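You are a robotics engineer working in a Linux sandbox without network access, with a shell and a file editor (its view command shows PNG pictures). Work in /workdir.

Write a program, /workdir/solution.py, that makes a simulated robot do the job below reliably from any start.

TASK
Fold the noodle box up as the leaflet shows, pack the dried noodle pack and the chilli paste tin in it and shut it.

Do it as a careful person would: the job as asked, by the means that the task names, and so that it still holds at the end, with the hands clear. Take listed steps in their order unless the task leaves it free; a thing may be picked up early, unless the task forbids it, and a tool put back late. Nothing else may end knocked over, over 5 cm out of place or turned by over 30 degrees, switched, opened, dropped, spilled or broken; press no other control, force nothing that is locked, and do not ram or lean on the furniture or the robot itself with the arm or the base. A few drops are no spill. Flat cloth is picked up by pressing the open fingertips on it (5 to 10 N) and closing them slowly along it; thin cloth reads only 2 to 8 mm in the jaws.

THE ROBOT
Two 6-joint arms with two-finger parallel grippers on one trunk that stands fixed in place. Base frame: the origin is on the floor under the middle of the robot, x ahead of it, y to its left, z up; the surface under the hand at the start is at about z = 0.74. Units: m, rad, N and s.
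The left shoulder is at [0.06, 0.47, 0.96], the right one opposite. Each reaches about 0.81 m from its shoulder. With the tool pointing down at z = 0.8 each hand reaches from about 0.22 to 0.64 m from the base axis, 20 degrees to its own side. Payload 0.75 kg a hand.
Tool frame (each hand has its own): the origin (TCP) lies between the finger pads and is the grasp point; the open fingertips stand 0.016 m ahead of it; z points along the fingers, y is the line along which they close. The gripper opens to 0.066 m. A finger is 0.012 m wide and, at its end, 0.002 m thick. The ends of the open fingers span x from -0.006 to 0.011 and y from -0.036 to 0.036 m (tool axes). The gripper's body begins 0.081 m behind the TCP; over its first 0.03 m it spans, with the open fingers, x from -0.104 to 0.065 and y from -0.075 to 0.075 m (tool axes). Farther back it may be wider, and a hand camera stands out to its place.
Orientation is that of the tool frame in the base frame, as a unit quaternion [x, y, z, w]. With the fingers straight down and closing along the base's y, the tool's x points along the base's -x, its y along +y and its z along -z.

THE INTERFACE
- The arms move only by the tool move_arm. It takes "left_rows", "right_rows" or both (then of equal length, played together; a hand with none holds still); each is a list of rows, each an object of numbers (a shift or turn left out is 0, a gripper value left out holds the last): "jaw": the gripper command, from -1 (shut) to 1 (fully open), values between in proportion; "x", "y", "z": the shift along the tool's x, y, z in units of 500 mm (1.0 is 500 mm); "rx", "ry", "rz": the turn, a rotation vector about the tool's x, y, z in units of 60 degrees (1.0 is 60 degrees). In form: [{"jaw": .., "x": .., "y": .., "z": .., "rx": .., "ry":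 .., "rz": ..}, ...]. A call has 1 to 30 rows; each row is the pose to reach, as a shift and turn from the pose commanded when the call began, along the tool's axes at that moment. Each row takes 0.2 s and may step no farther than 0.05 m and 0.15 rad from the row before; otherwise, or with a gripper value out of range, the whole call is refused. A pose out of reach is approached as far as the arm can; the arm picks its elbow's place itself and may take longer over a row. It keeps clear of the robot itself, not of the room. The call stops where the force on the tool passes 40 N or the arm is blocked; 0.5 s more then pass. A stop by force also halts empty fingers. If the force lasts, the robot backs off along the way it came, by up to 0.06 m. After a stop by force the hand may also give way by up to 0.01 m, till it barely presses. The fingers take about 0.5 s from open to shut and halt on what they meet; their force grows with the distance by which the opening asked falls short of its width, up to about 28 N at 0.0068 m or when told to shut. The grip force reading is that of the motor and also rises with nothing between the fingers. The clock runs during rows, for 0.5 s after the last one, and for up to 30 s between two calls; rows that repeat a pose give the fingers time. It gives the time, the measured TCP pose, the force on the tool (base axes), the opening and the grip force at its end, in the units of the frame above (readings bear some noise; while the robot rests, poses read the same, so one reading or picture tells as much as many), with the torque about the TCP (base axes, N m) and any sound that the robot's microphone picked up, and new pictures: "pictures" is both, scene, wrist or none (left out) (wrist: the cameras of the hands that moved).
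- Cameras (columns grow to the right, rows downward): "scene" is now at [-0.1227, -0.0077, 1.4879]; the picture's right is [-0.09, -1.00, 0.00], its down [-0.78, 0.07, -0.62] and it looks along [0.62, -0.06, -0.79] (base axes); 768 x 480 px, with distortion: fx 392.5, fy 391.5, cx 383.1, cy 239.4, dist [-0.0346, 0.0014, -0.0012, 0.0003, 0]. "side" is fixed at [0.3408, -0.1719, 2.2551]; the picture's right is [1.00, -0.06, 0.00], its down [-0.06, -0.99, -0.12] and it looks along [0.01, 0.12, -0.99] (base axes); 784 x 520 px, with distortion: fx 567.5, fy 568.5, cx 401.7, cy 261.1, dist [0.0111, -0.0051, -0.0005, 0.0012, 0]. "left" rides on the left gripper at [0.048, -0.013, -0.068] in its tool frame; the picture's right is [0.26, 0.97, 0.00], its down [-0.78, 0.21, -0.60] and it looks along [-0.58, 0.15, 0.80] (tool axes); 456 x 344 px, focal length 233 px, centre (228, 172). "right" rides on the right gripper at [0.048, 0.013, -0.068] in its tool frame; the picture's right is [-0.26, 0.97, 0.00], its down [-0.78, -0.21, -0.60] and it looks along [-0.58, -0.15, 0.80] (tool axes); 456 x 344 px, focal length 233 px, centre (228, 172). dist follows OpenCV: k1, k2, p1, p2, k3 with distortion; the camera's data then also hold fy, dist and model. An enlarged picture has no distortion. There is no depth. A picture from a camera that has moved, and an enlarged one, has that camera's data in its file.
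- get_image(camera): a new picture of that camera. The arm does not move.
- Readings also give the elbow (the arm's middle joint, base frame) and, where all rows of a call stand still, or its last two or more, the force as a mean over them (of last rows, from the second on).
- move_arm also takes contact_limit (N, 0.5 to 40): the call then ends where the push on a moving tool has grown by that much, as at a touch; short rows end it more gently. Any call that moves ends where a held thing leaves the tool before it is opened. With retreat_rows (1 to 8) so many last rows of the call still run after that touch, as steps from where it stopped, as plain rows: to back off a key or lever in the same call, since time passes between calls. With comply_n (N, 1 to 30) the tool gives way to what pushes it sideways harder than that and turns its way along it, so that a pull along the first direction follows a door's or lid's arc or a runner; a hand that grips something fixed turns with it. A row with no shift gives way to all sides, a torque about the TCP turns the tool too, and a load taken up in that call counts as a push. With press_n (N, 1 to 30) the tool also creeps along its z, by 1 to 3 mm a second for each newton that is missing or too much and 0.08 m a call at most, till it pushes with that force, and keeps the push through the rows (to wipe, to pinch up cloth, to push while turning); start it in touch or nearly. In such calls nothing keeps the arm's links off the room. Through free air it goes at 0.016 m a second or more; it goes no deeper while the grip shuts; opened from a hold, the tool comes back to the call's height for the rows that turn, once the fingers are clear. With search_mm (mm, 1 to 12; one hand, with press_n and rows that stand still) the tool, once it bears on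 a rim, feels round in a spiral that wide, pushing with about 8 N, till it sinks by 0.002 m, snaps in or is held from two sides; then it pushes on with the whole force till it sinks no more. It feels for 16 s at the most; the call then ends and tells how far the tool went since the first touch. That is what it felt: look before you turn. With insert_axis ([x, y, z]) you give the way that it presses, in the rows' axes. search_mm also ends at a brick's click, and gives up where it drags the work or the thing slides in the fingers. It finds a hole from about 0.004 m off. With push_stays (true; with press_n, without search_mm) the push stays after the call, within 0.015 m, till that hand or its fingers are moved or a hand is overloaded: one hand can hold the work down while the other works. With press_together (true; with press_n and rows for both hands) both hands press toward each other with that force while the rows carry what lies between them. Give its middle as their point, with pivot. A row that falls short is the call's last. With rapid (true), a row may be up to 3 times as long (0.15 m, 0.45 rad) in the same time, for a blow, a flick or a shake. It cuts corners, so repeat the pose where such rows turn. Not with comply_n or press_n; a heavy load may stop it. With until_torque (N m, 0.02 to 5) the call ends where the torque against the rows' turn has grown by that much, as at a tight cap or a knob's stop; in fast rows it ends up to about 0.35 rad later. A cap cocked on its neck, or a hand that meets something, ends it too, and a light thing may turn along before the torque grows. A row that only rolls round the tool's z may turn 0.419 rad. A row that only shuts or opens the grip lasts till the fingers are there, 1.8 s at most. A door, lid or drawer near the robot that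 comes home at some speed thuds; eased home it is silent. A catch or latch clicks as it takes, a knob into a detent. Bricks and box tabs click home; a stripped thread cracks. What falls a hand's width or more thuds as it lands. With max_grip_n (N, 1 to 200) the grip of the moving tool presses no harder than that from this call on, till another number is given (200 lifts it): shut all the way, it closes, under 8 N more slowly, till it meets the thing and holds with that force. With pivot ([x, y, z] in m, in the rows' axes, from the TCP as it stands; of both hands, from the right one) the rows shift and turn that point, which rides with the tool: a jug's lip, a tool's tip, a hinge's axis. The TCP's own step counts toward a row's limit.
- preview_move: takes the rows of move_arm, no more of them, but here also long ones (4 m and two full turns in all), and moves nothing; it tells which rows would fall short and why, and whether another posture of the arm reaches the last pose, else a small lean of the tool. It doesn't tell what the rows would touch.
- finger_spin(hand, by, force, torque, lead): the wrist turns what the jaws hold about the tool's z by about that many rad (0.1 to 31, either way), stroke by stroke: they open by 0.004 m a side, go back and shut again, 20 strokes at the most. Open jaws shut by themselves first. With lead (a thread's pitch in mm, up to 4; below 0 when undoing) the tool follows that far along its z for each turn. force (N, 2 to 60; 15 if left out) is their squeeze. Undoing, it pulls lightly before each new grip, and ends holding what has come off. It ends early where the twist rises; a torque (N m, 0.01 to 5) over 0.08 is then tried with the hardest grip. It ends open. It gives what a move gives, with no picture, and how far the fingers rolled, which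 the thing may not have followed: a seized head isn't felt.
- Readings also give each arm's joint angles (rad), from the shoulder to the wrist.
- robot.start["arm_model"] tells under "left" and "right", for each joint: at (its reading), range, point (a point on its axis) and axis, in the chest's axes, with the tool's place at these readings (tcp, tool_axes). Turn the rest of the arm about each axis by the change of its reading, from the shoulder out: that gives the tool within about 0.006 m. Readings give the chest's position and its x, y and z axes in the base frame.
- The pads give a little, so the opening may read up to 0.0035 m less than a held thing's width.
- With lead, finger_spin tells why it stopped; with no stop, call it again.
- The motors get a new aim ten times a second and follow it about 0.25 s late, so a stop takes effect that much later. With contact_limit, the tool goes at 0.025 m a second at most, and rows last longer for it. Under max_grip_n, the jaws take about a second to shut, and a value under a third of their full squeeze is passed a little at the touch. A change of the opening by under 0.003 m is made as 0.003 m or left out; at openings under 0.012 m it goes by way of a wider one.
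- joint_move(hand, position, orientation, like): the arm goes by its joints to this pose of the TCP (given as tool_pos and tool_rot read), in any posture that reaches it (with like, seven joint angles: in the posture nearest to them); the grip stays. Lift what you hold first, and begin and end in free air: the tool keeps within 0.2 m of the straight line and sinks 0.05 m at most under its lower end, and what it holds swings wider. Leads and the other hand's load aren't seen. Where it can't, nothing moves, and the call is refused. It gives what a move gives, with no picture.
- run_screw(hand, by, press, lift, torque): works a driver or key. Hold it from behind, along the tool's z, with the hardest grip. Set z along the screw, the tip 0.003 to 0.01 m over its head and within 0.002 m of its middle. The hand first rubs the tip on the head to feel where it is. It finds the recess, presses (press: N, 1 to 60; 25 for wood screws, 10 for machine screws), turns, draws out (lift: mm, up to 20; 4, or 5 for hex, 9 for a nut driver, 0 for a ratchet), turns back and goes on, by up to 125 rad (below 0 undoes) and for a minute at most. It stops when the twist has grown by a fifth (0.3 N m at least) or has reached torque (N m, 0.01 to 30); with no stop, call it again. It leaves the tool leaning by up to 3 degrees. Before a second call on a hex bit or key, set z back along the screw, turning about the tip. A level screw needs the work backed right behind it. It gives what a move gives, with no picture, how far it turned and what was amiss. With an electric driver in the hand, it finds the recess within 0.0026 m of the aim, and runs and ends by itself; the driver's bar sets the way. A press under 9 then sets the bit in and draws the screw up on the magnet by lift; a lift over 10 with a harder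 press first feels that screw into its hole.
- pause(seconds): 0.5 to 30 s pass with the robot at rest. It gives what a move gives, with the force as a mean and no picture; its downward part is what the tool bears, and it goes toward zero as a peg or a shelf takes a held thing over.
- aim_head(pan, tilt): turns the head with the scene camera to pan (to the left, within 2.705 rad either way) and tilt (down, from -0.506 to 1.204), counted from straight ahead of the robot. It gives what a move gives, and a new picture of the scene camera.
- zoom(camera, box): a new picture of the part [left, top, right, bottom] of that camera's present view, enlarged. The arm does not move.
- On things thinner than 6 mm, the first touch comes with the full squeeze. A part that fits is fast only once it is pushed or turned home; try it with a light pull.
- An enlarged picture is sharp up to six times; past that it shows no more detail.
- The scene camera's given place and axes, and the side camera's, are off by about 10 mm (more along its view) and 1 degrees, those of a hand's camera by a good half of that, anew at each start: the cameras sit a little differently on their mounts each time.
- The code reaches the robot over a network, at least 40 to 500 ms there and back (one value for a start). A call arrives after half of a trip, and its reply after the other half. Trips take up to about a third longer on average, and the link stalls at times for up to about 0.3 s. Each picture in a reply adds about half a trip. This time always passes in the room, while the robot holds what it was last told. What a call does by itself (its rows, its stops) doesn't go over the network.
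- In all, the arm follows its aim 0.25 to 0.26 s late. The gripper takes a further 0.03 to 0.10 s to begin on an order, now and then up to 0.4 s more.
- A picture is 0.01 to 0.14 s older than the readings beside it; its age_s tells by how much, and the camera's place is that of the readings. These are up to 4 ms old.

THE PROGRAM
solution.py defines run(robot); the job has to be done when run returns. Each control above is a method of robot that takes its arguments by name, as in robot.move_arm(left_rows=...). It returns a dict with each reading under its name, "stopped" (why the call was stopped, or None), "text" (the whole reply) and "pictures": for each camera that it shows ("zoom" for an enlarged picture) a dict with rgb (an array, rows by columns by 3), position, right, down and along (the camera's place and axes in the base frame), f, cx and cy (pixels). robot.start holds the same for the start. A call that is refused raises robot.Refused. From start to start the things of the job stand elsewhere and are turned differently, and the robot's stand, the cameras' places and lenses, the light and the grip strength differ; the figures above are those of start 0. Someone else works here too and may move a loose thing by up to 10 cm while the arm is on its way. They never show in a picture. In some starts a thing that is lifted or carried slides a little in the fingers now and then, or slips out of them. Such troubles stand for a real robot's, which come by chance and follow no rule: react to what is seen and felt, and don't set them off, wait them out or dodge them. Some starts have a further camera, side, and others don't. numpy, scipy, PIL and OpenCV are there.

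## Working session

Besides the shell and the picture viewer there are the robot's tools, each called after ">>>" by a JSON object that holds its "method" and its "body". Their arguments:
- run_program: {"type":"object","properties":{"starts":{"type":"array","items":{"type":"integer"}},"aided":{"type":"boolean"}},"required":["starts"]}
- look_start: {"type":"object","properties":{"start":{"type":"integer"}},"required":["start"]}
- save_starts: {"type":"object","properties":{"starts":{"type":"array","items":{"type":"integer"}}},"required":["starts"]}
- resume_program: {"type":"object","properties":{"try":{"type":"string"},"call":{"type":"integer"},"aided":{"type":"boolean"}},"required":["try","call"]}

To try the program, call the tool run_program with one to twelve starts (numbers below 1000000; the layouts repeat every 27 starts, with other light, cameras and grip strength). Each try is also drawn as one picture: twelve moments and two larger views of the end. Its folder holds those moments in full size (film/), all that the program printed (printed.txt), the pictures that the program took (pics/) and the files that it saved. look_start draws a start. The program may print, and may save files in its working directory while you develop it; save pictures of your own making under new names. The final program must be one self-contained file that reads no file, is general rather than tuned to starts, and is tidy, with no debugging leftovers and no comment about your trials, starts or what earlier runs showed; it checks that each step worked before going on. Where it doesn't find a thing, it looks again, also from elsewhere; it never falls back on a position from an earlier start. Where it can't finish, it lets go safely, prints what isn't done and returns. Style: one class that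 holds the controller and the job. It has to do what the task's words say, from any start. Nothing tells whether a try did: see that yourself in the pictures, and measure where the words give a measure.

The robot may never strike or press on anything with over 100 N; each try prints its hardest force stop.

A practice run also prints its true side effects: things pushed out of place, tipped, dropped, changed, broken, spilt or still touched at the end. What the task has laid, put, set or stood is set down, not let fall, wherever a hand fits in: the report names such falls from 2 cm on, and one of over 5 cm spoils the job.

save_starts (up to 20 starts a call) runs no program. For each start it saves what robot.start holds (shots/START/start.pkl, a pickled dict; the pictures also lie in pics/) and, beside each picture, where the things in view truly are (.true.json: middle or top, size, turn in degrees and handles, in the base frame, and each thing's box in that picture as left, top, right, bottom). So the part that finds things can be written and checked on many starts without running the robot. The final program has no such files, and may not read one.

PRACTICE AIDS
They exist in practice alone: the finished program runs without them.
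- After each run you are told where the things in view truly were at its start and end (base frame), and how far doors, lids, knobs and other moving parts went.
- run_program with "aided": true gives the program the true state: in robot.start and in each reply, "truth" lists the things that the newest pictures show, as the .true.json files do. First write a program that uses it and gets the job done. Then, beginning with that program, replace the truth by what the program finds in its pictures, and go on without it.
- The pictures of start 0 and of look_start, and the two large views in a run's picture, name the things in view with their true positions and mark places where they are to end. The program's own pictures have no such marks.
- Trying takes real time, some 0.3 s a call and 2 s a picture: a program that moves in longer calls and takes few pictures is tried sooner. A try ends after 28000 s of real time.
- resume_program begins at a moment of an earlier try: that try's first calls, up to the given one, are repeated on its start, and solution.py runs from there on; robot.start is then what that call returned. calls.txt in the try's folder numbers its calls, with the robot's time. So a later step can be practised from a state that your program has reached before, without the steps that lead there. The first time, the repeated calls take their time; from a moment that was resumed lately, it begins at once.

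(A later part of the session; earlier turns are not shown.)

```bash
cd /workdir; cat src/e_job.py
```

```text
    # ------------------------------------------------------------ placing and holding the box
    def work_place(self, aside):
        """A place of the box, square to the robot and aside mm toward the front hand."""
        ahead = np.clip(self.found_at - 0.045, 0.415, 0.425) - 0.005 * (aside < SIDES_ASIDE)
        return np.array([ahead, aside * MM * self.mirror, np.pi * (self.mirror > 0)])

    def bring_to(self, aside):
        """Slides the box to where both arms reach what is to be done next."""
        goal = self.work_place(aside)
        for _ in range(3):
            if self.lies_at(goal):
                return
            (self.slide_tray if self.folds['inner'] > 75 else self.drag_blank)(goal)
            self.rest(*HANDS)
            self.observe()
        if not self.lies_at(goal):
            raise RuntimeError('the box does not slide into place')

    def track_to(self, goal, point):
        """The box's places on a way to the goal, in steps of 8 mm for this point of it."""
        change = np.array([*(goal - self.box)[:2], wrap(goal[2] - self.box[2])])
        count = int((np.linalg.norm(change[:2]) + abs(change[2]) * np.linalg.norm(point) * MM) / 0.008) + 2
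        return [self.box + change * s for s in np.linspace(0, 1, count + 1)]

    def drag_blank(self, goal):
        """Presses a fingertip of each hand on the flat panels and slides the blank to the goal."""
        spots, axes = {}, {}
        for hand, y in ((self.front_hand, -115 if self.folds['front'] < 15 else -10), (self.back_hand, 165)):
            span = 60 if abs(y) > 50 else 20
            spots[hand] = min(((x, y) for x in range(-span, span + 1, 20)), key=lambda p: abs(self.at(*p)[0] - 0.38))
            out = max(((self.at(*spots[hand], 0, box) - shoulder(hand))[:2] for box in (self.box, goal)),
                      key=np.linalg.norm)
            heading = np.arctan2(out[1], out[0]) / DEG
            axes[hand] = attitude(heading, np.arcsin(np.clip((np.linalg.norm(out) - 0.51) / 0.216, 0, 0.75)) / DEG, heading)
        self.move({h: [dict(at=self.at(*spots[h], 90), axes=axes[h], gap=0)] for h in HANDS})
        self.check_unmoved()
        self.move({h: [dict(at=self.at(*spots[h], 10)), dict(at=self.at(*spots[h], 2), push=[0, 0, -5], rows=3)]
                   for h in HANDS})
        self.check_unmoved()
        held = {h: self.local(self.pose(h)[0]) for h in HANDS}
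        ways, extra = {}, {h: np.zeros(3) for h in HANDS}
        for hand in HANDS:
            track = np.array([self.at(*held[hand], box) for box in self.track_to(goal, (60, 165))])
            ways[hand] = [dict(at=b, push=1.3 * unit(b - a + 1e-9) + [0, 0, -5]) for a, b in zip(track, track[1:])]
        self.move(ways)
        for _ in range(4):
            miss = {h: (self.at(*held[h], goal) - self.pose(h)[0]) * [1, 1, 0] for h in HANDS}
            if max(np.linalg.norm(m) for m in miss.values()) < 0.005:
                break
            for hand in HANDS:
                extra[hand] += 0.8 * miss[hand]
            self.move({h: [dict(at=self.at(*held[h], goal) + extra[h], rows=3)] for h in HANDS})
        self.box = goal
        self.let_up(*HANDS)

    def wall_grip(self, tilt=0.0, force=0.0, gap=0.0, z=8, **more):
        """A waypoint for the front hand on the rolled wall, the tray tipped by tilt about its front edge."""
        lift = rot_x(tilt * DEG) @ [0, 5, z]
        return self.finger(lift + [0, -62, 0], self.tool(180, -10, 1 + tilt), gap, push=(0, 0, -force), **more)

    def take_wall(self):
        self.move({self.front_hand: [self.wall_grip(gap=40, z=110)]})
        self.check_unmoved()
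        self.move({self.front_hand: [self.wall_grip(gap=40, z=30, rows=5), self.wall_grip(gap=26, z=22, rows=2)]})

    def leave_wall(self):
        self.move({self.front_hand: [self.wall_grip(gap=26, z=22, rows=4), self.wall_grip(gap=40, z=120)]})

    def slide_tray(self, goal):
        """Pinches the rolled wall and slides the tray to the goal."""
        hand = self.front_hand
        self.take_wall()
        way = [self.wall_grip(z=22, rows=4)]
        for self.box in self.track_to(goal, (60, 60)):
            way.append(self.wall_grip(z=22))
        self.move({hand: way + [dict(rows=3)]})
        self.leave_wall()

    def hold_down(self, hand, x, y, gap=OPEN, force=13, lean=42):
        """Pins the blank to the table with both fingertips of a hand."""
        axes = self.tool(270, 0, -lean) if hand == self.back_hand else self.tool(90, 0, lean)
        self.move({hand: [self.finger((x, y, 100), axes, gap)]})
        self.check_unmoved()
        self.move({hand: [self.finger((x, y, 10), axes, gap), self.finger((x, y, 2), axes, gap, push=(0, 0, -4), rows=3)]})
        self.move({hand: [self.finger(self.finger_place(hand), axes, gap, push=(0, 0, -force), rows=3, ease=0)]})
        self.check_unmoved()

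    # ------------------------------------------------------------ sides and ears
    def prise(self, edge, out, axes, length, top):
        """Raises a flat flap's edge by the friction of a front-hand finger; returns its next waypoints' maker.

        The soft waist joint alone brings the finger to the edge and pushes, which keeps it level.
        The finger is turned so that its lowest corner leads, which meets the edge square.
        A first nip leaves the edge a little off the table, so that the pad gets below it at the second."""
        hand, edge, out = self.front_hand, np.array([*edge, 0.0]), np.array([*out, 0.0])
        arm = (self.at(*edge) - shoulder(hand)) * [1, 1, 0]
        across = unit(np.cross(UP, arm)) @ self.frame()
        inward, outside = -np.sign(across @ out), 6 / abs(across @ out)
        before = edge - inward * outside * across
        axes = max((axes @ rot_z(turn * DEG) for turn in (-18, 18)), key=lambda a: abs(a[2, 1]))

        def finger(point, **more):
            return self.finger(point, axes, toward=out[:2], **more)

        def swung(height, lead=1.0, **more):
            turn = rot_z(inward * (outside + lead * LIFT_LEAD) * MM / np.linalg.norm(arm))
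            arc = self.frame() @ (height * UP + (np.sqrt(length ** 2 - height ** 2) - length) * out) * MM
            return dict(at=shoulder(hand) + turn @ (start[0] - shoulder(hand)) + arc, axes=turn @ start[1], **more)

        self.move({hand: [finger(before + 100 * UP)]})
        for onward in ([(3, -0.4, 8)], [(h, 1.0, 2) for h in np.linspace(11, top, 8)]):
            self.move({hand: [finger(before + 10 * UP), finger(before + 4 * UP, rows=2),
                              finger(before, push=(0, 0, -3), rows=4)]})
            self.slacken(hand)
            start = self.aim[hand]
            self.move({hand: [dict(rows=3, ease=0), swung(0, rows=10, ease=0), dict(rows=2, ease=0)]})
            self.move({hand: [swung(1, rows=10, ease=0.05), swung(8, rows=8)]})
            self.move({hand: [swung(height, lead, rows=rows) for height, lead, rows in onward]})
        held_back = -inward * (self.pose(hand)[0] - self.aim[hand][0]) @ self.frame() @ across / MM
        return held_back > 0.25 * LIFT_LEAD, [swung(0.7 * top, 0.3, rows=4), finger(edge + 0.5 * top * UP + 12 * out, rows=4),
                                              finger(edge + 100 * UP + 12 * out)]

    def side_attitude(self, side):
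        for lean in range(12, 46):
            axes = self.tool(90, -9 * side, lean)
            if inverse(self.front_hand, self.at(135 * side, -25), axes)[1] < 0.568:
                break
        return axes

    def prise_sides(self):
        """Lifts the edges of both sides so far that they stay off the table."""
        self.bring_to(SIDES_ASIDE)
        self.hold_down(self.back_hand, -18, -22, 20, 14)
        for side in (1, -1):
            name = panel('side', side)
            for _ in range(5):
                if self.folds[name] > 8:
                    break
                self.move({self.front_hand: [self.finger((100 * side, -170, 130), self.side_attitude(side))]})
                way_out = self.prise((153 * side, -30), (side, 0), self.side_attitude(side), 62, 32)[1]
                self.move({self.front_hand: way_out + [self.finger((100 * side, -170, 130), self.side_attitude(side))]})
                self.rest(self.front_hand)
                self.observe({name: 14})
            if self.folds[name] <= 8:
                raise RuntimeError('a side stays flat on the table')
        self.let_up(self.back_hand)
        self.rest(self.back_hand)

    def fold_side(self, side, furthest):
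        """Gets a finger under a prised side, carries it round its crease to an angle, waits and follows it back."""
        hand, axes = self.front_hand, self.side_attitude(side)
        crease, out = np.array([91.0 * side, -30, 1]), np.array([side, 0.0, 0.0])

        def finger(angle, reach=45.0, **more):
            point = crease + reach * (np.cos(angle * DEG) * out + np.sin(angle * DEG) * UP)
            return self.finger(point + 3 * UP * max(angle - 90, 0) / 90, axes, toward=out[:2], **more)

        first = 5 if self.folds[panel('side', side)] < 45 else self.folds[panel('side', side)] - 20
        entry = finger(4, 76) if first == 5 else finger(first)
        over = [finger(a, rows=2) for a in np.linspace(72, furthest - 8, 6)]
        self.move({hand: [dict(entry, at=entry['at'] + 0.09 * UP), entry, dict(rows=2)]})
        self.move({hand: [finger(a, np.interp(a, (5, 60), (50, 45)), rows=2) for a in np.arange(first, 61, 11)] +
                   over + [dict(rows=2)]})
        aim = furthest - 8
        for _ in range(4):
            place = self.finger_place(hand, toward=out[:2]) - crease
            short = furthest - np.arctan2(place[2], place @ out) / DEG
            if short < 2.5:
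                break
            aim += min(0.8 * short, 12)
            self.move({hand: [finger(aim, rows=3), dict(rows=2)]})
        self.call('pause', seconds=10)
        self.move({hand: over[::-1] + [finger(70, 100)]})

    def raise_sides(self):
        """Folds both sides well past square, so that they spring back to stand upright."""
        self.bring_to(SIDES_ASIDE)
        self.hold_down(self.back_hand, 0, 92)
        for side in (-1, 1):
            name, furthest = panel('side', side), 145
            for _ in range(3):
                if self.folds[name] > 83:
                    break
                self.fold_side(side, furthest)
                self.rest(self.front_hand)
                self.observe({name: 87})
                furthest = min(furthest + np.clip(1.5 * (88 - self.folds[name]), 0, 12) * (self.folds[name] > 60), 165)
            if self.folds[name] < 78:
                raise RuntimeError('a side does not stand up')
        self.let_up(self.back_hand)
        self.rest(self.back_hand)

    def fold_ear(self, hand, side, end, furthest):
        """Pinches an ear from above and turns it round its crease, past square, so that it stays folded in."""
        radius, first = 29 if end < 0 else 22, self.folds[panel('front ear' if end < 0 else 'back ear', side)]

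        def pinch(angle, gap=0, z=44, aside=0.0, **more):
            tip = self.at(side * (91 + aside - radius * np.sin(angle * DEG)),
                          end * (58.8 + radius * np.cos(angle * DEG)), z)
            axes = self.within_reach(hand, tip, self.tool(180 + end * side * (angle - 90)))
            return dict(at=tip, axes=axes, gap=gap, **more)

        aside, wide = 44 / np.tan(self.folds[panel('side', side)] * DEG), 44 if first < 30 else 26
        self.move({hand: [pinch(first, wide, 105, aside + 2), pinch(first, wide, aside=aside + 2, rows=4),
                          pinch(first, aside=aside, rows=4)]})
        self.move({hand: [pinch(first, rows=2)] + [pinch(a) for a in np.linspace(first, furthest, 14)[1:]]})
        self.call('pause', seconds=6)
        self.move({hand: [pinch(a) for a in np.linspace(furthest, 85, 7)[1:]] +
                   [pinch(85, 24, rows=4), pinch(85, 24, 105, rows=4)]})

    def fold_ears(self, end):
        """Folds in the two ears at the front (end -1) or at the back (+1) while the other hand holds the blank."""
        hand, holder = (self.front_hand, self.back_hand)[::-end]
        self.bring_to(SIDES_ASIDE if end < 0 else 0)
        self.hold_down(holder, 0, -92 * end)
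        for side in (1, -1):
            name = panel('front ear' if end < 0 else 'back ear', side)
            for furthest in (149, 156, 160):
                if self.folds[name] > 76:
                    break
                self.fold_ear(hand, side, end, furthest)
                self.rest(hand)
                self.observe({name: 86})
            if self.folds[name] < 68:
                raise RuntimeError('an ear does not stay folded in')
        self.let_up(holder)
        self.rest(holder)

    # ------------------------------------------------------------ the front wall
    def raise_front(self, x=-5):
        """Prises the inner wall, breaks the wall top's crease so that it will roll over, and pulls the front wall up."""
        hand = self.front_hand

        def chain(wall, top, inner, along):
            angles = np.cumsum([wall, top, inner]) * DEG
            return np.array([x, -61.2 - np.cos(angles) @ [62, 8, along], 1 + np.sin(angles) @ [62, 8, along]])

        def bend(wall, top, inner, below, lean, force, gap=OPEN):
            return self.finger(chain(wall, top, inner, 60.5 - below), self.tool(180, -10, lean), gap, (0, -1),
                               push=(0, force, -force / 5), rows=4)

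        def pinch(wall, slope, lean, force=0.0, gap=0, **more):
            return self.finger(chain(wall, slope - wall, 0, 28) + 2 * UP, self.tool(180, -10, lean), gap,
                               push=(0, 0, -force), **more)

        lifted, way_out = self.prise((x - 5, -191.7), (0, -1), self.tool(180, -10, 9), 100, 20)
        if not lifted:
            return self.move({hand: way_out})
        for way in ((7, 9, 9, 1, 2, 2.5), (8, 12, 12, 2, -4, 2.6), (7, 17, 16, 3, -8, 2.8), (6, 30, 16, 4, -10, 2.2),
                    (5, 45, 16, 7, -10, 1.6, 55), (3, 60, 15, 11, -10, 1.5, 40), (2, 75, 14, 15, -10, 1.5, 24)):
            self.move({hand: [bend(*way)]})
        self.move({hand: [bend(0, 65, 10, 30, -10, 1, 24), pinch(0, 84, -4, 1, rows=4), dict(rows=2)]})
        self.call('pause', seconds=6)
        self.move({hand: [pinch(a, np.interp(a, (0, 50), (86, 112)), np.interp(a, (0, 50), (-4, -18)), rows=2)
                          for a in np.linspace(10, 80, 8)]})
        self.call('pause', seconds=8)
        self.move({hand: [pinch(65, 104, -12, rows=3), pinch(48, 95, -4, rows=3), pinch(48, 95, -4, gap=30, rows=4),
                          self.finger((x, -105, 135), self.tool(180, -10, 0), 30)]})

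    def roll_front(self):
        """Sweeps the inner wall over with one finger while the other stands the front wall up; squeezes till it clicks."""
        hand = self.front_hand

        def jaws(outer, inner, **more):
            span = np.subtract(inner, outer)
            return self.finger((0, *outer), self.tool(180, -10, np.arctan2(span[1], span[0]) / DEG),
< truncated lines 268-365 >
....rest(self.front_hand)

    def on_lid(self, wall, lid, radius, **more):
        """A waypoint for the back hand's fingertips on the outside of the lid."""
        angles = np.array([wall, wall + lid, wall + lid - 90]) * DEG
        point = (0, 61.2 + np.cos(angles) @ [64.2, radius, 2.5], 1 + np.sin(angles) @ [64.2, radius, 2.5])
        return self.finger(point, self.tool(180, 0, -50), 10, (0, 1), **more)

    def guide(self, y, z, force=0.0, **more):
        """A waypoint at which one finger backs the front wall and the other stands over the slot's outer rim."""
        axes, gap = self.frame() @ rot_z(8.5 * DEG) @ self.frame().T @ self.tool(270, 24, 16), 30
        corner = axes @ [5.5, np.sign(axes[2, 1]) * gap / 2, 0] * MM
        return dict(at=self.at(0, y, z) - corner, axes=axes, gap=gap, push=self.frame() @ [0, force, 0], **more)

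    def shut(self):
        """One hand brings the lid down, the other steers the tongue into its slot and then presses the lid home."""
        self.bring_to(PACKING_ASIDE)
        front, back, wall, lid = self.front_hand, self.back_hand, self.folds['back'], self.folds['lid']

        def press(y, z, force=0.0, **more):
            return self.finger((12, y, z), self.tool(180, 0, 75), 0, push=(0, 0, -force), **more)

        self.move({front: [self.guide(-100, 130)], back: [self.on_lid(wall - 13, lid, 185)]})
        self.check_unmoved()
        self.move({front: [self.guide(-80, 58), self.guide(-63, 58, rows=4)], back: [self.on_lid(wall - 13, lid, np.interp(wall + lid, (75, 100), (105, 65)))]})
        self.move({back: [self.on_lid(min(a - lid, 90), max(a - 90, lid), np.interp(a, (45, 75, 100, 160), (100, 88, 60, 82)),
                                      push=(0, 0, np.interp(a, (110, 160), (0, -2))), rows=3)
                          for a in np.linspace(wall + lid, 160, 11)]})
        self.observe({'back': 90, 'lid': 69})
        self.move({front: [self.guide(-80, 58, rows=2), self.guide(-80, 73, rows=2), self.guide(-70, 73, rows=2),
                           self.guide(-58, 68, 0.8, rows=5), dict(rows=2)], back: [dict(rows=4)]})
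        self.move({back: [self.on_lid(90, a, 83, push=(0, 0, -3), rows=3) for a in (75, 79, 83, 87)]})
        self.move({front: [self.guide(-90, 68, rows=4), self.guide(-130, 110), press(-130, 110)]})
        self.folds.update(tongue=84)
        self.observe({'lid': 86})
        if self.folds['lid'] > 82:
            self.move({front: [press(-38, 95), press(-38, 78, rows=3), press(-38, 70, 8, rows=5), dict(rows=3)]})
        away = self.pose(back)[0] - 0.04 * self.pose(back)[1][:, 2]
        self.move({back: [dict(at=away, rows=4), self.on_lid(45, 0, 230)]})
        self.move({front: [press(-130, 110)] if self.folds['lid'] <= 82 else
                   [press(-38, 74, rows=3), press(-42, 90, rows=3), press(-130, 110)]})
        self.rest(*HANDS)
        self.call('pause', seconds=8)
        self.observe({'back': 90, 'lid': 89})
        if self.folds['lid'] < 86:
            raise RuntimeError('the lid does not stay shut')

    # ------------------------------------------------------------ the goods
    def find_item(self, item):
        """Looks for an item on the table and in the box, then with the head turned; returns its (x, y, turn)."""
        z = TABLE_Z + (item.size[2] - item.patch[2] / 2) * MM
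        for pan in (None, 0.6, -0.6):
            view = self.look_round() if pan is None else self.head_view(
                self.call('aim_head', pan=pan, tilt=0.85)['pictures']['scene'])
            found = spot_item(view, item, z, (0.15, 0.7, -0.7, 0.7), self.white)
            if found:
                break
        if pan is not None:
            self.scene = self.head_view(self.call('aim_head', pan=0.0, tilt=0.95)['pictures']['scene'])
        if not found:
            raise RuntimeError(f'the {item.name} is nowhere to be seen')
        return found[0] * [1, 1, item is PACK]

    def spot_close(self, hand, item, place):
        """Where the hand's camera sees the item near this place, or None."""
        area = (place[0] - 0.13, place[0] + 0.13, place[1] - 0.13, place[1] + 0.13)
        found = spot_item(self.hand_view(hand), item, TABLE_Z + (item.size[2] - 1) * MM, area, self.white)
        return found and found[0] * [1, 1, item is PACK]

    def hand_for(self, place):
        return 'left' if place[1] > self.box[1] else 'right'

    def choose_grip(self, hand, item, place, goals, rim=0.0):
        """The least awkward grip that serves at the item's place and at one of the goals (x, y, turn) behind a rim.

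        Returns the hand's attitudes there and the goal, or None."""
        def best(places, grip, lowest):
            options = []
            for x, y, turn in places:
                tip, axes = np.array([x, y, TABLE_Z + GRIP_HEIGHT * MM]), rot_z(turn) @ grip
                cost = max(self.strain(hand, tip + lift * UP, axes) for lift in (0, 0.1))
                clear = (HAND_BODY @ axes[2]).min() / MM + GRIP_HEIGHT > lowest
                options.append((cost if clear else np.inf, axes, (x, y, turn)))
            return min(options, key=lambda option: option[0])

        grips = []
        for lean in range(0, 41, 4):
            for spin in (0, 180):
                take = best([place + [0, 0, turn * DEG] for turn in item.turns], attitude(0, lean, spin), 10)
                put = best(goals, attitude(0, lean, spin), rim + 6)
                grips.append((take[0] + put[0] + 0.03 * lean, take[1], put[1], put[2]))
        cost, *grip = min(grips, key=lambda option: option[0])
        return grip if np.isfinite(cost) else None

    def pick_up(self, hand, item, place, goals, rim):
        """Homes in on the item with the hand's camera and grips it; returns the attitude and place to set it down."""
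        for looks in range(5):
            grip = self.choose_grip(hand, item, place, goals, rim)
            if not grip:
                raise RuntimeError(f'the {item.name} is out of reach')
            tip, axes = np.array([*place[:2], TABLE_Z + GRIP_HEIGHT * MM]), grip[0]
            high = tip + 0.19 * UP
            self.move({hand: [dict(at=high, axes=self.within_reach(hand, high, axes))] * (looks == 0) +
                       [dict(at=tip - 0.075 * axes[:, 2], axes=axes, gap=OPEN), dict(rows=3)]})
            aimed, place = place, self.spot_close(hand, item, place)
            if place is None:
                raise RuntimeError(f'the {item.name} has been moved')
            turn = wrap(2 * (place[2] - aimed[2])) / 2
            if np.linalg.norm((place - aimed)[:2]) < 0.008 and abs(turn) < 8 * DEG:
                break
        tip, axes = np.array([*place[:2], tip[2]]), rot_z(turn) @ axes
        extra = np.zeros(3)
        for height in (0.03, 0.024):
            self.move({hand: [dict(at=tip + extra - height * axes[:, 2], axes=axes, rows=3), dict(rows=2)]})
            extra += 0.7 * (tip - height * axes[:, 2] - self.pose(hand)[0])
        seen = self.spot_close(hand, item, place)
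        if seen is None or np.linalg.norm((seen - place)[:2]) > 0.012:
            raise RuntimeError(f'the {item.name} has been moved')
        self.move({hand: [dict(at=tip + extra, rows=4), dict(rows=2)]})
        self.move({hand: [dict(gap=0, rows=6)]}, max_grip_n=15)
        if abs(self.opening(hand) - item.size[1]) > 5:
            raise RuntimeError(f'the fingers missed the {item.name}')
        return grip[1:]

    def carry(self, item, place, goals, rim=0.0):
        """Carries an item to one of the goals, low over the table or over the rim of the box, and sets it down."""
        hand = self.hand_for(place)
        axes, goal = self.pick_up(hand, item, place, goals, rim)
        down = np.array([*goal[:2], TABLE_Z + (GRIP_HEIGHT + 2 * (rim > 0)) * MM])
        entry = down + self.frame() @ [0, *item.entry] * MM if rim else down + 0.018 * UP
        over, height = np.array([*entry[:2], down[2] + (rim + 30) * MM]), rim + 38
        across = []
        if rim and hand == self.back_hand:
            height = (self.card_corners()[:, 2].max() - TABLE_Z) / MM + 40
            across = [dict(at=self.at(0, 170, height), axes=axes), dict(at=self.at(0, 50, 150))]
        try:
            self.move({hand: [dict(self.rise(hand, 25), rows=3), self.rise(hand, height)] + across +
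                       [dict(at=over, axes=axes), dict(rows=2)]}, carrying=True)
            if abs(self.opening(hand) - item.size[1]) > 5:
                raise RuntimeError(f'the {item.name} has slipped')
            extra = (over - self.pose(hand)[0]) * [0.7, 0.7, 0]
            self.move({hand: [dict(at=entry + extra, rows=6), dict(at=[*(down + extra)[:2], entry[2]], rows=4),
                              dict(at=down + extra, push=[0, 0, -2], rows=6), dict(rows=2)]}, carrying=True)
        except RuntimeError:
            if self.opening(hand) > item.size[1] - 5:
                self.set_down(hand)
            raise
        self.move({hand: [dict(gap=item.size[1] + 9, rows=3), dict(at=down + 0.025 * UP, push=[0, 0, 0], rows=3),
                          dict(at=over)] + across[::-1]}, max_grip_n=200)
        self.rest(hand)

    def set_down(self, hand):
        """Lowers what a hand still holds until it meets whatever is below it."""
        tip = self.pose(hand)[0]
        with suppress(RuntimeError):
            self.move({hand: [dict(at=[tip[0], tip[1], TABLE_Z + GRIP_HEIGHT * MM])]}, carrying=True, contact_limit=12)

    def in_the_way(self, item, place):
        """Whether an item at this place would meet the sliding blank, or the hand that works on the lid's end."""
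        hull = cv2.convexHull(np.array(OUTLINE, np.float32))
        boxes = self.track_to(self.work_place(SIDES_ASIDE), (0, 100))[::3]
        boxes += [self.work_place(aside) for aside in range(-70, SIDES_ASIDE + 30, 20)]
        along = (item.size[0] - item.size[1]) / 2 * MM * rot_z(place[2])[:, 0]
        points = [np.array([*place[:2], TABLE_Z]) + s * along for s in (-1, 0, 1)]
        return any(cv2.pointPolygonTest(hull, tuple(((point - self.at(0, 0, 0, box)) @ self.frame(box) / MM)[:2]), True)
                   > -0.7 * item.size[1] - 12 for box in boxes for point in points)

    def places_in_box(self, item):
        return [(*self.at(*item.place)[:2], self.box[2] + heading * DEG) for heading in item.headings]

    def put_aside(self, item, place):
        """Moves an item to free table beside the box; one too near the robot's stand is only drawn out from there."""
        spots = [(x, y * np.sign(place[1] - self.box[1]), 0) for y in (0.44, 0.48, 0.52) for x in (0.42, 0.46)]
        x, y, _ = next((spot for spot in spots if not self.in_the_way(item, spot)), spots[-1])
        hand, goals = self.hand_for(place), [(x, y, turn * DEG) for turn in item.turns]
        if place[0] > 0.3 or self.choose_grip(hand, item, place, goals):
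            return self.carry(item, place, goals)
        top = np.array([*place[:2], TABLE_Z + item.size[2] * MM])
        self.move({hand: [dict(at=top + [0.04, 0, 0.1], axes=attitude(180, 30, 0), gap=12), dict(at=top + 0.01 * UP),
                          dict(at=top, push=[0, 0, -5], rows=4), dict(at=top + [0.12, 0, 0], push=[2, 0, -5], rows=14)]})
        self.let_up(hand)
        self.rest(hand)

    def clear_work_place(self):
        """Moves the goods aside where they lie on the blank or in the way of the work."""
        self.observe()
        for item in (PACK, TIN):
            place = self.find_item(item)
            if self.in_the_way(item, place):
                self.put_aside(item, place)
                if self.in_the_way(item, self.find_item(item)):
                    raise RuntimeError(f'the {item.name} is still in the way')
        self.observe()

    def is_packed(self, item):
        """Whether the head's camera sees the item lying flat on the box's floor."""
        middle = self.at(0, 0, 2 + item.size[2] - item.patch[2] / 2)
        area = (middle[0] - 0.13, middle[0] + 0.13, middle[1] - 0.13, middle[1] + 0.13)
        found = spot_item(self.look_at(middle, 0.13), item, middle[2], area, self.white)
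        if not found:
            return False
        x, y, _ = self.local(np.array([*found[0][:2], TABLE_Z]))
        turn = (found[0][2] - self.box[2]) * (item is PACK)
        half = np.abs(rot_z(turn)[:2, :2]) @ item.size[:2] / 2
        return abs(x) + half[0] < 89 + 8 and -52 - 8 < y - half[1] and y + half[1] < 60 + 4

    def pack(self):
        """Lays the noodles along the back of the box and the tin in front of them."""
        self.bring_to(PACKING_ASIDE)
        for item in (PACK, TIN):
            if self.is_packed(item):
                continue
            place = self.find_item(item)
            for _ in range(2):
                if not self.choose_grip(self.hand_for(place), item, place, self.places_in_box(item), RIM):
                    self.put_aside(item, place)
                    place = self.find_item(item)
            self.check_unmoved()
            self.carry(item, place, self.places_in_box(item), RIM)
            self.observe()
            if not self.is_packed(item):
                raise RuntimeError(f'the {item.name} does not lie in the box')

    # ------------------------------------------------------------ the job
    def stages(self):
        return [('finding the blank', self.calibrate),
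                ('clearing the work place', self.clear_work_place),
                ('lifting the sides off the table', self.prise_sides),
                ('standing the sides up', self.raise_sides),
                ('folding in the front ears', lambda: self.fold_ears(-1)),
                ('folding in the back ears', lambda: self.fold_ears(1)),
                ('rolling the front wall over', self.fold_front),
                ('raising the back wall and the lid', self.raise_lid),
                ('packing the noodles and the tin', self.pack),
                ('shutting the lid', self.shut)]

    def recover(self):
        """Takes the hands away after a step has gone wrong, and looks how things stand."""
        for _ in range(3):
            try:
                self.withdraw()
                if self.found_at:
                    self.observe(dict(self.folds))
                return
            except RuntimeError as trouble:
                print('While drawing back:', trouble)

    def run(self):
        stages = self.stages()
        for index, (name, stage) in enumerate(stages):
            for _ in range(4):
                try:
                    stage()
                    break
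                except RuntimeError as trouble:
                    print(f'While {name}: {trouble}')
                    self.recover()
            else:
                print('Not done:', ', '.join(name for name, _ in stages[index:]))
                return
        print('The box is folded, packed and shut.')


def run(robot):
    NoodleBoxJob(robot).run()
```

```bash
cd /workdir; sed -n 258,368p src/e_job.py
```

```text
        self.move({hand: [pinch(65, 104, -12, rows=3), pinch(48, 95, -4, rows=3), pinch(48, 95, -4, gap=30, rows=4),
                          self.finger((x, -105, 135), self.tool(180, -10, 0), 30)]})

    def roll_front(self):
        """Sweeps the inner wall over with one finger while the other stands the front wall up; squeezes till it clicks."""
        hand = self.front_hand

        def jaws(outer, inner, **more):
            span = np.subtract(inner, outer)
            return self.finger((0, *outer), self.tool(180, -10, np.arctan2(span[1], span[0]) / DEG),
                               np.linalg.norm(span), (0, -1), **more)

        def rolled(top, inner, lean, force):
            angles = np.array([top, top + inner]) * DEG
            point = np.array([np.sin(angles) @ [8, 50] - 59.2, 63 + np.cos(angles) @ [8, 50]])
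            return jaws((-61, point[1] - (point[0] + 61) * np.tan(lean * DEG)), point, push=(0, 0, -force), rows=4)

        self.move({hand: [jaws((-186, 110), (-136, 141)), jaws((-188, 45), (-138, 76)), dict(rows=2)]})
        for y in (-110, -75, -61):
            self.move({hand: [jaws((y, 45), (y + 50, 76), rows=5)]})
        self.move({hand: [rolled(*way) for way in ((78, 14, 24, 1), (92, 18, 18, 1.5), (101, 30, 12, 2), (102, 45, 5, 2),
                                                  (101, 57, 0, 1.5))]})
        self.clicks = 0
        for way in ((92, 73, 5, 0), (82, 88, 9, 0)):
            self.move({hand: [rolled(*way)]})
        for gap, z, lean in ((13, 15, 9), (13, 13, 5), (10, 12, 3), (10, 10, 1), (7, 9, 1), (10, 8, 1), (13, 7, 1), (16, 6, 1)):
            if self.clicks < 2:
                self.move({hand: [self.finger((0, -57.5, z), self.tool(180, -10, lean), gap, push=(0, 0, -1), rows=4),
                                  dict(rows=2)]})
        self.move({hand: [self.finger((0, -57, 12), self.tool(180, -10, 1), 30, rows=4), dict(rows=2),
                          self.finger((0, -57, 130), self.tool(180, -10, 1), 30)]})

    def fold_front(self):
        """Stands the front wall up and rolls it over the ears until its tabs sit in the floor."""
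        self.bring_to(0)
        self.hold_down(self.back_hand, 0, 45, 30, 13, 45)
        for _ in range(6):
            if self.folds['front'] > 80 and self.folds['inner'] > 75:
                break
            if self.folds['front'] < 20:
                self.raise_front()
                expected = {'front': 43, 'top': 40, 'inner': 10}
            else:
                self.roll_front()
                expected = {'front': 89, 'top': 90, 'inner': 90}
            self.rest(self.front_hand)
            self.observe(expected)
        if self.folds['front'] < 80:
            raise RuntimeError('the front wall does not lock')
        self.let_up(self.back_hand)
        self.rest(self.back_hand)

    # ------------------------------------------------------------ the lid
    def tongue_grip(self, wall, slope, gap=0.0, back=0.0, **more):
        """A waypoint for the back hand's outer finger behind the tongue."""
        angles = np.array([wall, slope]) * DEG
        point = (0, 61.2 + np.cos(angles) @ [181, 9] + back, 3 + np.sin(angles) @ [181, 9])
        return self.finger(point, self.tool(180, 0, slope - 90), gap, (0, 1), **more)

    def get_under(self, outside, under):
        """Tips the tray by its front wall, so that the back hand can slip a finger under the lid's end."""
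        front, hand = self.front_hand, self.back_hand
        self.move({hand: [dict(outside, at=outside['at'] + 0.08 * UP), outside]})
        self.move({front: [self.wall_grip(6.5, rows=8), dict(rows=2)]})
        self.move({hand: [dict(under, rows=6), dict(rows=2)]})
        self.move({front: [self.wall_grip(rows=6), self.wall_grip(force=8, rows=3)]})

    def fold_tongue(self):
        """Pinches the tongue, turns it past square and presses it further over with the back of the finger."""
        hand = self.back_hand
        self.get_under(self.tongue_grip(0, 45, 56, 40), self.tongue_grip(0, 45, 56))
        self.move({hand: [self.tongue_grip(0, 45, rows=6), dict(rows=2)]})
        self.move({hand: [self.tongue_grip(0, a, rows=2) for a in np.linspace(54, 120, 9)]})
        self.call('pause', seconds=7)
        self.move({hand: [self.tongue_grip(0, a, rows=2) for a in (105, 90, 75)] +
                   [self.tongue_grip(0, 75, 20, 8, rows=3), dict(rows=2), self.tongue_grip(30, 75, 20, 35)]})

    def raise_back(self, x=52):
        """Gets a finger under the lid beside the tongue, stands the back wall up and lets it spring back open."""
        hand = self.back_hand

        def under(angle, radius, **more):
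            point = (x, 61.2 + radius * np.cos(angle * DEG), 6 + (radius - 5) * np.sin(angle * DEG))
            return self.finger(point, self.tool(180, 0, np.interp(angle, (10, 70), (-45, -25))), 60, (0, 1), **more)

        self.get_under(under(0, 215), under(0, 168))
        self.move({hand: [under(a, 166, rows=2) for a in np.linspace(5, 95, 9)]})
        self.call('pause', seconds=6)
        self.move({hand: [under(a, 166, rows=2) for a in (80, 65, 50, 42)] + [under(46, 230)]})

    def raise_lid(self):
        """Bends the tongue and raises the back wall with the lid, while the front hand holds the tray."""
        self.bring_to(0)
        self.take_wall()
        self.move({self.front_hand: [self.wall_grip(gap=26, rows=2), self.wall_grip(rows=4)]})
        for step, expected, least in ((self.fold_tongue, {'tongue': 67}, 50), (self.raise_back, {'back': 43}, 25)):
            name, = expected
            for _ in range(3):
                if self.folds[name] > least:
                    break
                step()
                self.rest(self.back_hand)
                self.observe(expected)
            if self.folds[name] <= least:
                raise RuntimeError(f'the crease of the {name} takes no set')
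        self.move({self.front_hand: [self.wall_grip(rows=3), self.wall_grip(gap=26, rows=3)]})
        self.leave_wall()
        self.rest(self.front_hand)

    def on_lid(self, wall, lid, radius, **more):
        """A waypoint for the back hand's fingertips on the outside of the lid."""
```

```bash
cd /workdir; ls runs | tail -20; cut -c1-170 runs/053_start48/log.txt | sed -n 1,75p
```

```text
051_start21
051_start22
051_start25
051_start9
052_start27
052_start28
052_start36
052_start43
052_start44
052_start48
052_start49
052_start52
053_start27
053_start28
053_start36
053_start43
053_start44
053_start48
053_start49
053_start52
[0] STAGE 0 finding the blank
cal sizes [0.1 1.2 1.  1.6 2.7 0.7 1.3 1.  0.8 2.2 1.7 1.1 0.8 0.5 1.2 2.  1.7 0.8 0.9 0.5 1.  1.2 1.4 0.8 0.8 0.1] mirror 1
[  6.   0.  -6. -10. -26. -46.   0.  -0.   3.  -1.  -6.   4.  -1.  -2.  -1.  -1.   2.  -0.]
[ -2.   3.   1. -11.  -2.  31.   0.  -0.   8.  -5.   2.   3.   0.   0.  -0.   1.  -4.  -0.]
cal 26 2.7 vs truth [ 2.7 -2.1] -0.34
[82] STAGE 1 clearing the work place
[83] OBS clear_work_place:1282 0.0s err 0.0 0.0 0.0  moved 0 
[84] find dried noodle pack at [0.528 0.354 2.92 ] err [ 7.  -4.5] 0.6 z 0.749 tilt 0
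[85] find chilli paste tin at [ 0.478 -0.356  0.   ] err [-0.8  1.3] -0.0 z 0.748 tilt 0
[86] pick_up:1199 r -31 368 77.8 e 3 1 -3 g66 |box 0 0 0.0  F 1 4
[87] close chilli paste tin at [ 0.478 -0.357  0.   ] err [-0.1  0.5] -0.0 z 0.748 tilt 0
[88] pick_up:1210 r -32 367 33.6 e 2 -1 -2 g66 |box 0 0 0.0  F 2 3
[89] pick_up:1210 r -36 367 31.5 e -0 -1 -0 g66 |box 0 0 0.0  F 1 6
[90] close chilli paste tin at [ 0.478 -0.357  0.   ] err [-0.1  0.5] -0.0 z 0.748 tilt 0
[91] pick_up:1215 r -34 368 5.8 e 1 -1 -1 g66 |box 0 0 0.0  F 1 3
[92] pick_up:1216 r -33 369 5.3 e 2 0 -1 g52 |box 0 0 0.0  F 1 5
[93] carry:1233 r 18 455 36.4 e 2 -1 0 g52 |box 0 0 0.0  F 1 6
[94] carry:1238 r 17 458 5.0 e 4 0 -1 g52 |box 0 0 0.0  F 1 12
[95] carry:1244 r 16 457 35.5 e 1 -0 -1 g63 |box 0 0 0.0  F 1 6
[96] rest:523 r 108 447 261.4 e 1 1 1 g63 |box 0 0 0.0  F 1 3
[97] find chilli paste tin at [ 0.419 -0.44   0.   ] err [-0.   0.6] -0.0 z 0.748 tilt 0
[98] OBS clear_work_place:1289 0.0s err 0.0 0.0 0.0  moved 0 
[98] STAGE 2 lifting the sides off the table
[99] drag_blank:768 l 58 -115 90.6 e -2 -0 1 g0 r 62 167 91.8 e 2 2 2 g0 |box 0 0 0.0  F 12 9
[100] OBS check_unmoved:727 0.0s err 0.0 0.0 0.0  moved 0 
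[101] drag_blank:770 l 61 -117 1.3 e 1 -2 -1 g0 r 64 168 1.6 e 4 3 -0 g0 |box 0 0 0.0  F 9 17
[102] OBS check_unmoved:727 0.0s err 0.0 0.0 0.0  moved 0 
[103] drag_blank:778 l 137 -173 1.3 e 2 -2 0 g0 r 111 113 1.9 e 2 1 0 g0 |box 62 -59 5.1  F 9 12
[104] let_up:527 l 63 -118 101.1 e -0 1 -0 g0 r 66 168 100.6 e -0 0 -1 g0 |box -0 2 -0.7  F 6 5
[105] rest:523 l 98 -340 260.0 e 3 0 0 g0 r 95 503 260.7 e 0 3 1 g0 |box -0 2 -0.7  F 5 5
[106] OBS bring_to:748 0.0s err 0.0 0.0 0.0  moved 2 
[107] hold_down:815 r -17 -27 108.6 e 1 -0 5 g20 |box 0 0 0.0  F 4 13
[108] OBS check_unmoved:727 0.0s err 0.0 0.0 0.0  moved 0 
[109] hold_down:817 r -19 -27 6.6 e -1 -1 1 g20 |box -1 -2 0.0  F 3 17
[110] hold_down:818 r -19 -27 6.3 e 0 -0 -0 g20 |box -1 -1 0.0  F 2 18
[111] OBS check_unmoved:727 0.0s err 0.0 0.0 0.0  moved 1 
[112] prise_sides:872 l 100 -166 129.2 e 0 -2 -2 g66 |box 0 0 0.0  F 6 16
[113] prise:843 l 131 -11 108.4 e 1 -0 1 g66 |box 0 0 0.0  F 8 15
[114] prise:845 l 132 -15 4.7 e 2 -3 -3 g66 |box 0 0 0.0  F 3 17
[115] prise:849 l 122 -21 4.8 e 13 10 0 g66 |box 0 0 -0.2  F 8 16
[116] prise:850 l 121 -25 10.1 e 12 6 -3 g66 |box 0 0 -0.3 S+=6 F 8 16
[117] prise:851 l 134 -16 6.6 e 1 -2 -1 g66 |box -1 1 -0.2 S+=1.1 F 6 17
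[118] prise:845 l 130 -13 5.7 e 0 -1 -2 g66 |box -1 1 -0.2  F 4 17
[119] prise:849 l 121 -18 5.7 e 14 10 -0 g66 |box -1 1 -0.3  F 7 17
[120] prise:850 l 121 -21 11.0 e 14 7 -3 g66 |box -1 1 -0.3 S+=7 F 9 17
[121] prise:851 l 112 -21 36.5 e 14 7 -1 g66 |box -1 1 -0.3 S+=32 F 8 17
[122] prise_sides:874 l 99 -163 133.6 e -1 1 2 g66 |box -1 1 -0.3 S+=12 F 8 18
[123] rest:523 l 101 -341 260.9 e 1 -1 1 g66 |box -1 1 -0.3  F 7 17
[124] OBS prise_sides:876 0.0s err 0.0 0.0 0.0 S+=12(12) moved 1 
[125] prise_sides:872 l -100 -167 134.1 e 1 -1 0 g66 |box 0 0 0.0  F 10 17
[126] prise:843 l -130 -28 114.0 e 2 0 -1 g66 |box 0 0 0.0  F 16 18
[127] prise:845 l -131 -29 15.8 e 1 -1 0 g65 |box 0 0 0.0  F 15 17
[128] prise:849 l -124 -18 17.3 e -10 -12 2 g66 |box 0 0 0.0  F 4 17
[129] prise:850 l -110 -5 19.7 e 3 0 -4 g66 |box 0 0 -0.3  F 15 18
[130] prise:851 l -130 -24 21.1 e -1 2 2 g66 |box 0 0 -0.3  F 6 17
[131] prise:845 l -133 -28 15.8 e -1 -0 0 g65 |box 0 0 -0.3  F 9 16
[132] prise:849 l -125 -16 15.9 e -9 -11 0 g66 |box 1 0 -0.3  F 2 17
[133] prise:850 l -112 -4 20.8 e 3 1 -3 g66 |box 1 0 -0.3  F 15 18
[134] prise:851 l -107 -4 45.4 e -0 1 -2 g66 |box 1 0 -0.3  F 18 18
[135] prise_sides:874 l -101 -168 133.6 e -0 -2 -0 g66 |box 1 0 -0.3  F 13 17
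[136] rest:523 l 102 -342 260.3 e -1 -2 0 g66 |box 1 0 -0.3  F 7 17
[137] OBS prise_sides:876 0.0s err 0.0 0.0 0.0 S-=0(0) moved 1 
[138] prise_sides:872 l -99 -166 135.2 e 1 0 1 g66 |box 0 0 0.0  F 11 19
[139] prise:843 l -129 -27 115.2 e 3 1 -0 g66 |box 0 0 0.0  F 14 18
[140] prise:845 l -133 -28 15.7 e -2 -0 0 g66 |box 0 0 0.0  F 11 17
[141] prise:849 l -125 -16 15.8 e -9 -11 0 g66 |box 0 0 0.0  F 5 18
[142] prise:850 l -112 -3 21.1 e 3 2 -3 g66 |box 0 0 0.0  F 18 18
[143] prise:851 l -133 -25 20.2 e -2 1 1 g66 |box -0 1 0.0  F 10 18
[144] prise:845 l -134 -30 15.7 e -2 -2 0 g66 |box -0 1 0.0  F 16 17
[145] prise:849 l -125 -18 16.3 e -9 -11 1 g66 |box -0 1 0.0  F 6 19
[146] prise:850 l -115 -8 19.6 e 2 -1 -4 g66 |box -0 1 0.0  F 15 18
[147] prise:851 l -107 -7 45.4 e 1 0 -2 g66 |box -0 1 0.0  F 20 18
[148] prise_sides:874 l -99 -168 132.0 e 1 -2 -2 g66 |box -0 1 0.0  F 13 18
[149] rest:523 l 103 -341 259.9 e -1 -1 -0 g66 |box -0 1 0.0  F 7 20
[150] OBS prise_sides:876 0.0s err 0.0 0.0 0.0 S-=0(0) moved 1 
```

```bash
cd /workdir; for s in 27 43 36 49 44; do echo "== $s"; grep -E "roll_front|TXT.*(click|heard)|OBS fold_front" runs/053_start$s/log.txt | sed -E 's/roll_front:[0-9]+ //; s/\|box[^A-Z]*//; s/ F [0-9]+ [0-9]+$//' | cut -c1-90 | awk 'NR>8' | head -42; done
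```

```text
== 27
[307] r -5 -59 14.6 e 0 -2 -1 g13 WT=80 IW=102
[308] r -5 -59 10.8 e 1 -1 -3 g13
[309] r -5 -60 9.5 e 0 -2 -3 g10 WT=84 IW=96
[310] r -6 -60 7.6 e -0 -2 -3 g10 WT=85
   TXT 311 heard: click, click
[311] r -6 -60 7.6 e -0 -2 -2 g8 FW=89
[312] r -5 -57 127.1 e 1 0 -4 g30
[314] OBS fold_front:1036 0.0s err 0.0 0.0 0.0 FW=89(89) WT=86(86) IW=95(95) moved 1 
== 43
[374] l -6 -55 13.1 e -0 3 -3 g14 WT=84 IW=92
[376] l -4 -56 13.7 e 1 1 -0 g13 S+=88 WT=82 IW=95
[377] l -4 -57 13.6 e 1 1 1 g11 IW=97
[378] l -4 -57 13.3 e 1 0 2 g11
[380] l -5 -58 12.0 e 0 -0 2 g6 S-=89 FW=88 WT=79 IW=104
[381] l -5 -56 7.6 e 0 1 -1 g10 FW=87 WT=83 IW=97
[382] l -5 -57 5.7 e 1 1 -2 g13
[383] l -6 -56 5.7 e -0 2 -1 g16
[384] l -3 -57 124.0 e 2 -0 -7 g30
[386] OBS fold_front:1036 0.0s err 0.0 0.0 0.0 FW=86(86) WT=83(83) IW=96(96) moved 1 
   TXT 407 heard: click, click
== 36
[294] l -8 -55 17.6 e -2 3 2 g15 WT=86 IW=87
[296] l -7 -57 17.3 e -1 1 3 g13 WT=84 IW=92
[298] l -4 -59 9.9 e 1 -1 -3 g10 S-=88 S+=89 F-=89 WT=80 IW=102
[299] l -5 -59 7.5 e 1 -2 -3 g10
[300] l -6 -59 7.7 e -0 -1 -2 g7 FW=88 IW=105
[301] l -6 -57 7.4 e -1 0 -2 g10 FW=87 IW=99
[302] l -6 -56 6.6 e -0 1 -1 g13 WT=81 IW=96
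[303] l -5 -57 4.3 e 0 1 -3 g17 WT=82 IW=94
[304] l -4 -57 126.6 e 2 0 -4 g30 S-=87 S+=87 F-=88 F+=87 FW=51 WT=55 IW=60
[306] OBS fold_front:1036 0.0s err 0.0 0.0 0.0 FW=51(51) WT=55(55) IW=60(60) moved 1 
[307] l -5 -166 58.5 e 0 -3 -3 g58
[308] l -5 -86 60.2 e 0 -0 -1 g58
[309] l -8 -53 60.0 e -2 -2 -1 g59 FW=72
[310] l -8 -39 60.5 e -3 -3 -1 g59 F-=89 F+=89 FW=88
[311] l -7 -50 13.0 e -2 -3 -3 g28 FW=86 WT=79 IW=83
[312] l -6 -52 10.5 e -1 -2 -4 g23 WT=80 IW=86
[313] l -6 -54 10.1 e -1 -2 -4 g19 S-=88 IW=89
[314] l -4 -59 10.5 e 1 -1 -5 g13 S+=88 IW=102
[315] l -4 -58 11.7 e 1 -0 -2 g13 IW=99
[316] l -5 -57 10.5 e 1 0 -2 g10 WT=83 IW=97
[317] l -5 -58 9.2 e 1 -1 -2 g10
[318] l -6 -58 8.5 e -0 -0 -1 g8 F-=91 FW=88 WT=84
[319] l -5 -57 6.4 e 1 0 -3 g11 F-=89 FW=87 IW=95
[320] l -6 -56 6.3 e -1 1 -2 g13
[321] l -5 -58 4.2 e 0 -0 -3 g17
[322] l -5 -57 126.4 e -0 -0 -5 g30
[324] OBS fold_front:1036 0.0s err 0.0 0.0 0.0 FW=86(86) WT=85(85) IW=95(95) moved 1 
   TXT 345 heard: click, click
== 49
[260] r -5 -58 12.1 e 1 -0 -4 g13 S+=90 WT=80 IW=102
[261] r -6 -59 12.0 e -1 -1 -2 g13
[262] r -7 -58 11.9 e -1 -1 -1 g10
[263] r -6 -58 9.7 e -1 -0 -1 g10
[264] r -8 -56 8.7 e -2 1 -1 g12 WT=78 IW=101
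[265] r -8 -56 8.7 e -3 1 -0 g10 WT=80
[266] r -7 -55 8.1 e -2 2 0 g13 S-=88 IW=97
[267] r -8 -54 8.0 e -2 4 1 g16 IW=94
[268] r -5 -54 127.2 e 1 3 -4 g30 S+=88 F-=88 F+=87 FW=51 WT=55 IW=60
[270] OBS fold_front:1036 0.0s err 0.0 0.0 0.0 FW=51(51) WT=55(55) IW=60(60) moved 3 
[271] r -6 -163 61.3 e -0 0 -0 g59
[272] r -7 -85 62.9 e -2 1 2 g59
[273] r -8 -51 62.2 e -2 -1 1 g59 FW=73
[274] r -9 -38 61.9 e -3 -1 1 g59 F-=90 F+=90 FW=89
[275] r -8 -49 14.3 e -3 -2 -2 g26 F-=91 WT=79 IW=84
[276] r -8 -51 11.7 e -2 -2 -3 g22 F-=89 FW=86 WT=80 IW=87
[277] r -7 -53 12.0 e -1 -1 -2 g19 WT=82 IW=88
[278] r -6 -58 12.5 e -0 0 -3 g14 IW=97
[279] r -5 -56 13.0 e 0 2 -1 g14 IW=94
[281] r -5 -58 11.0 e 1 -0 -2 g9 WT=85 IW=96
[282] r -4 -58 8.6 e 1 -0 -2 g9
[283] r -4 -57 8.5 e 1 0 -1 g8 F-=91 FW=88
[284] r -5 -57 6.7 e 1 0 -2 g10 F-=89
[285] r -4 -57 4.0 e 2 0 -4 g13 IW=95
[286] r -4 -57 3.7 e 1 1 -3 g16
[287] r -4 -58 127.0 e 1 -1 -4 g30
[289] OBS fold_front:1036 0.0s err 0.0 0.0 0.0 FW=86(86) WT=85(85) IW=95(95) moved 1 
   TXT 310 heard: click, click
== 44
[447] l -7 -54 18.1 e -1 4 2 g17 WT=91 IW=79
[448] l -7 -55 18.1 e -1 3 4 g15 WT=87 IW=86
[450] l -5 -60 9.6 e 1 -2 -3 g10 S+=89 WT=80 IW=104
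[451] l -5 -59 7.7 e 1 -2 -3 g10
[452] l -5 -59 7.8 e 1 -1 -2 g7
[453] l -5 -58 6.8 e 1 -0 -2 g10
[454] l -4 -58 5.4 e 1 -0 -3 g13
[455] l -5 -57 5.5 e 0 0 -1 g16
[456] l -3 -57 126.5 e 2 -0 -4 g30
[458] OBS fold_front:1036 0.0s err 0.0 0.0 0.0 FW=87(87) WT=80(80) IW=103(103) moved 1 
```

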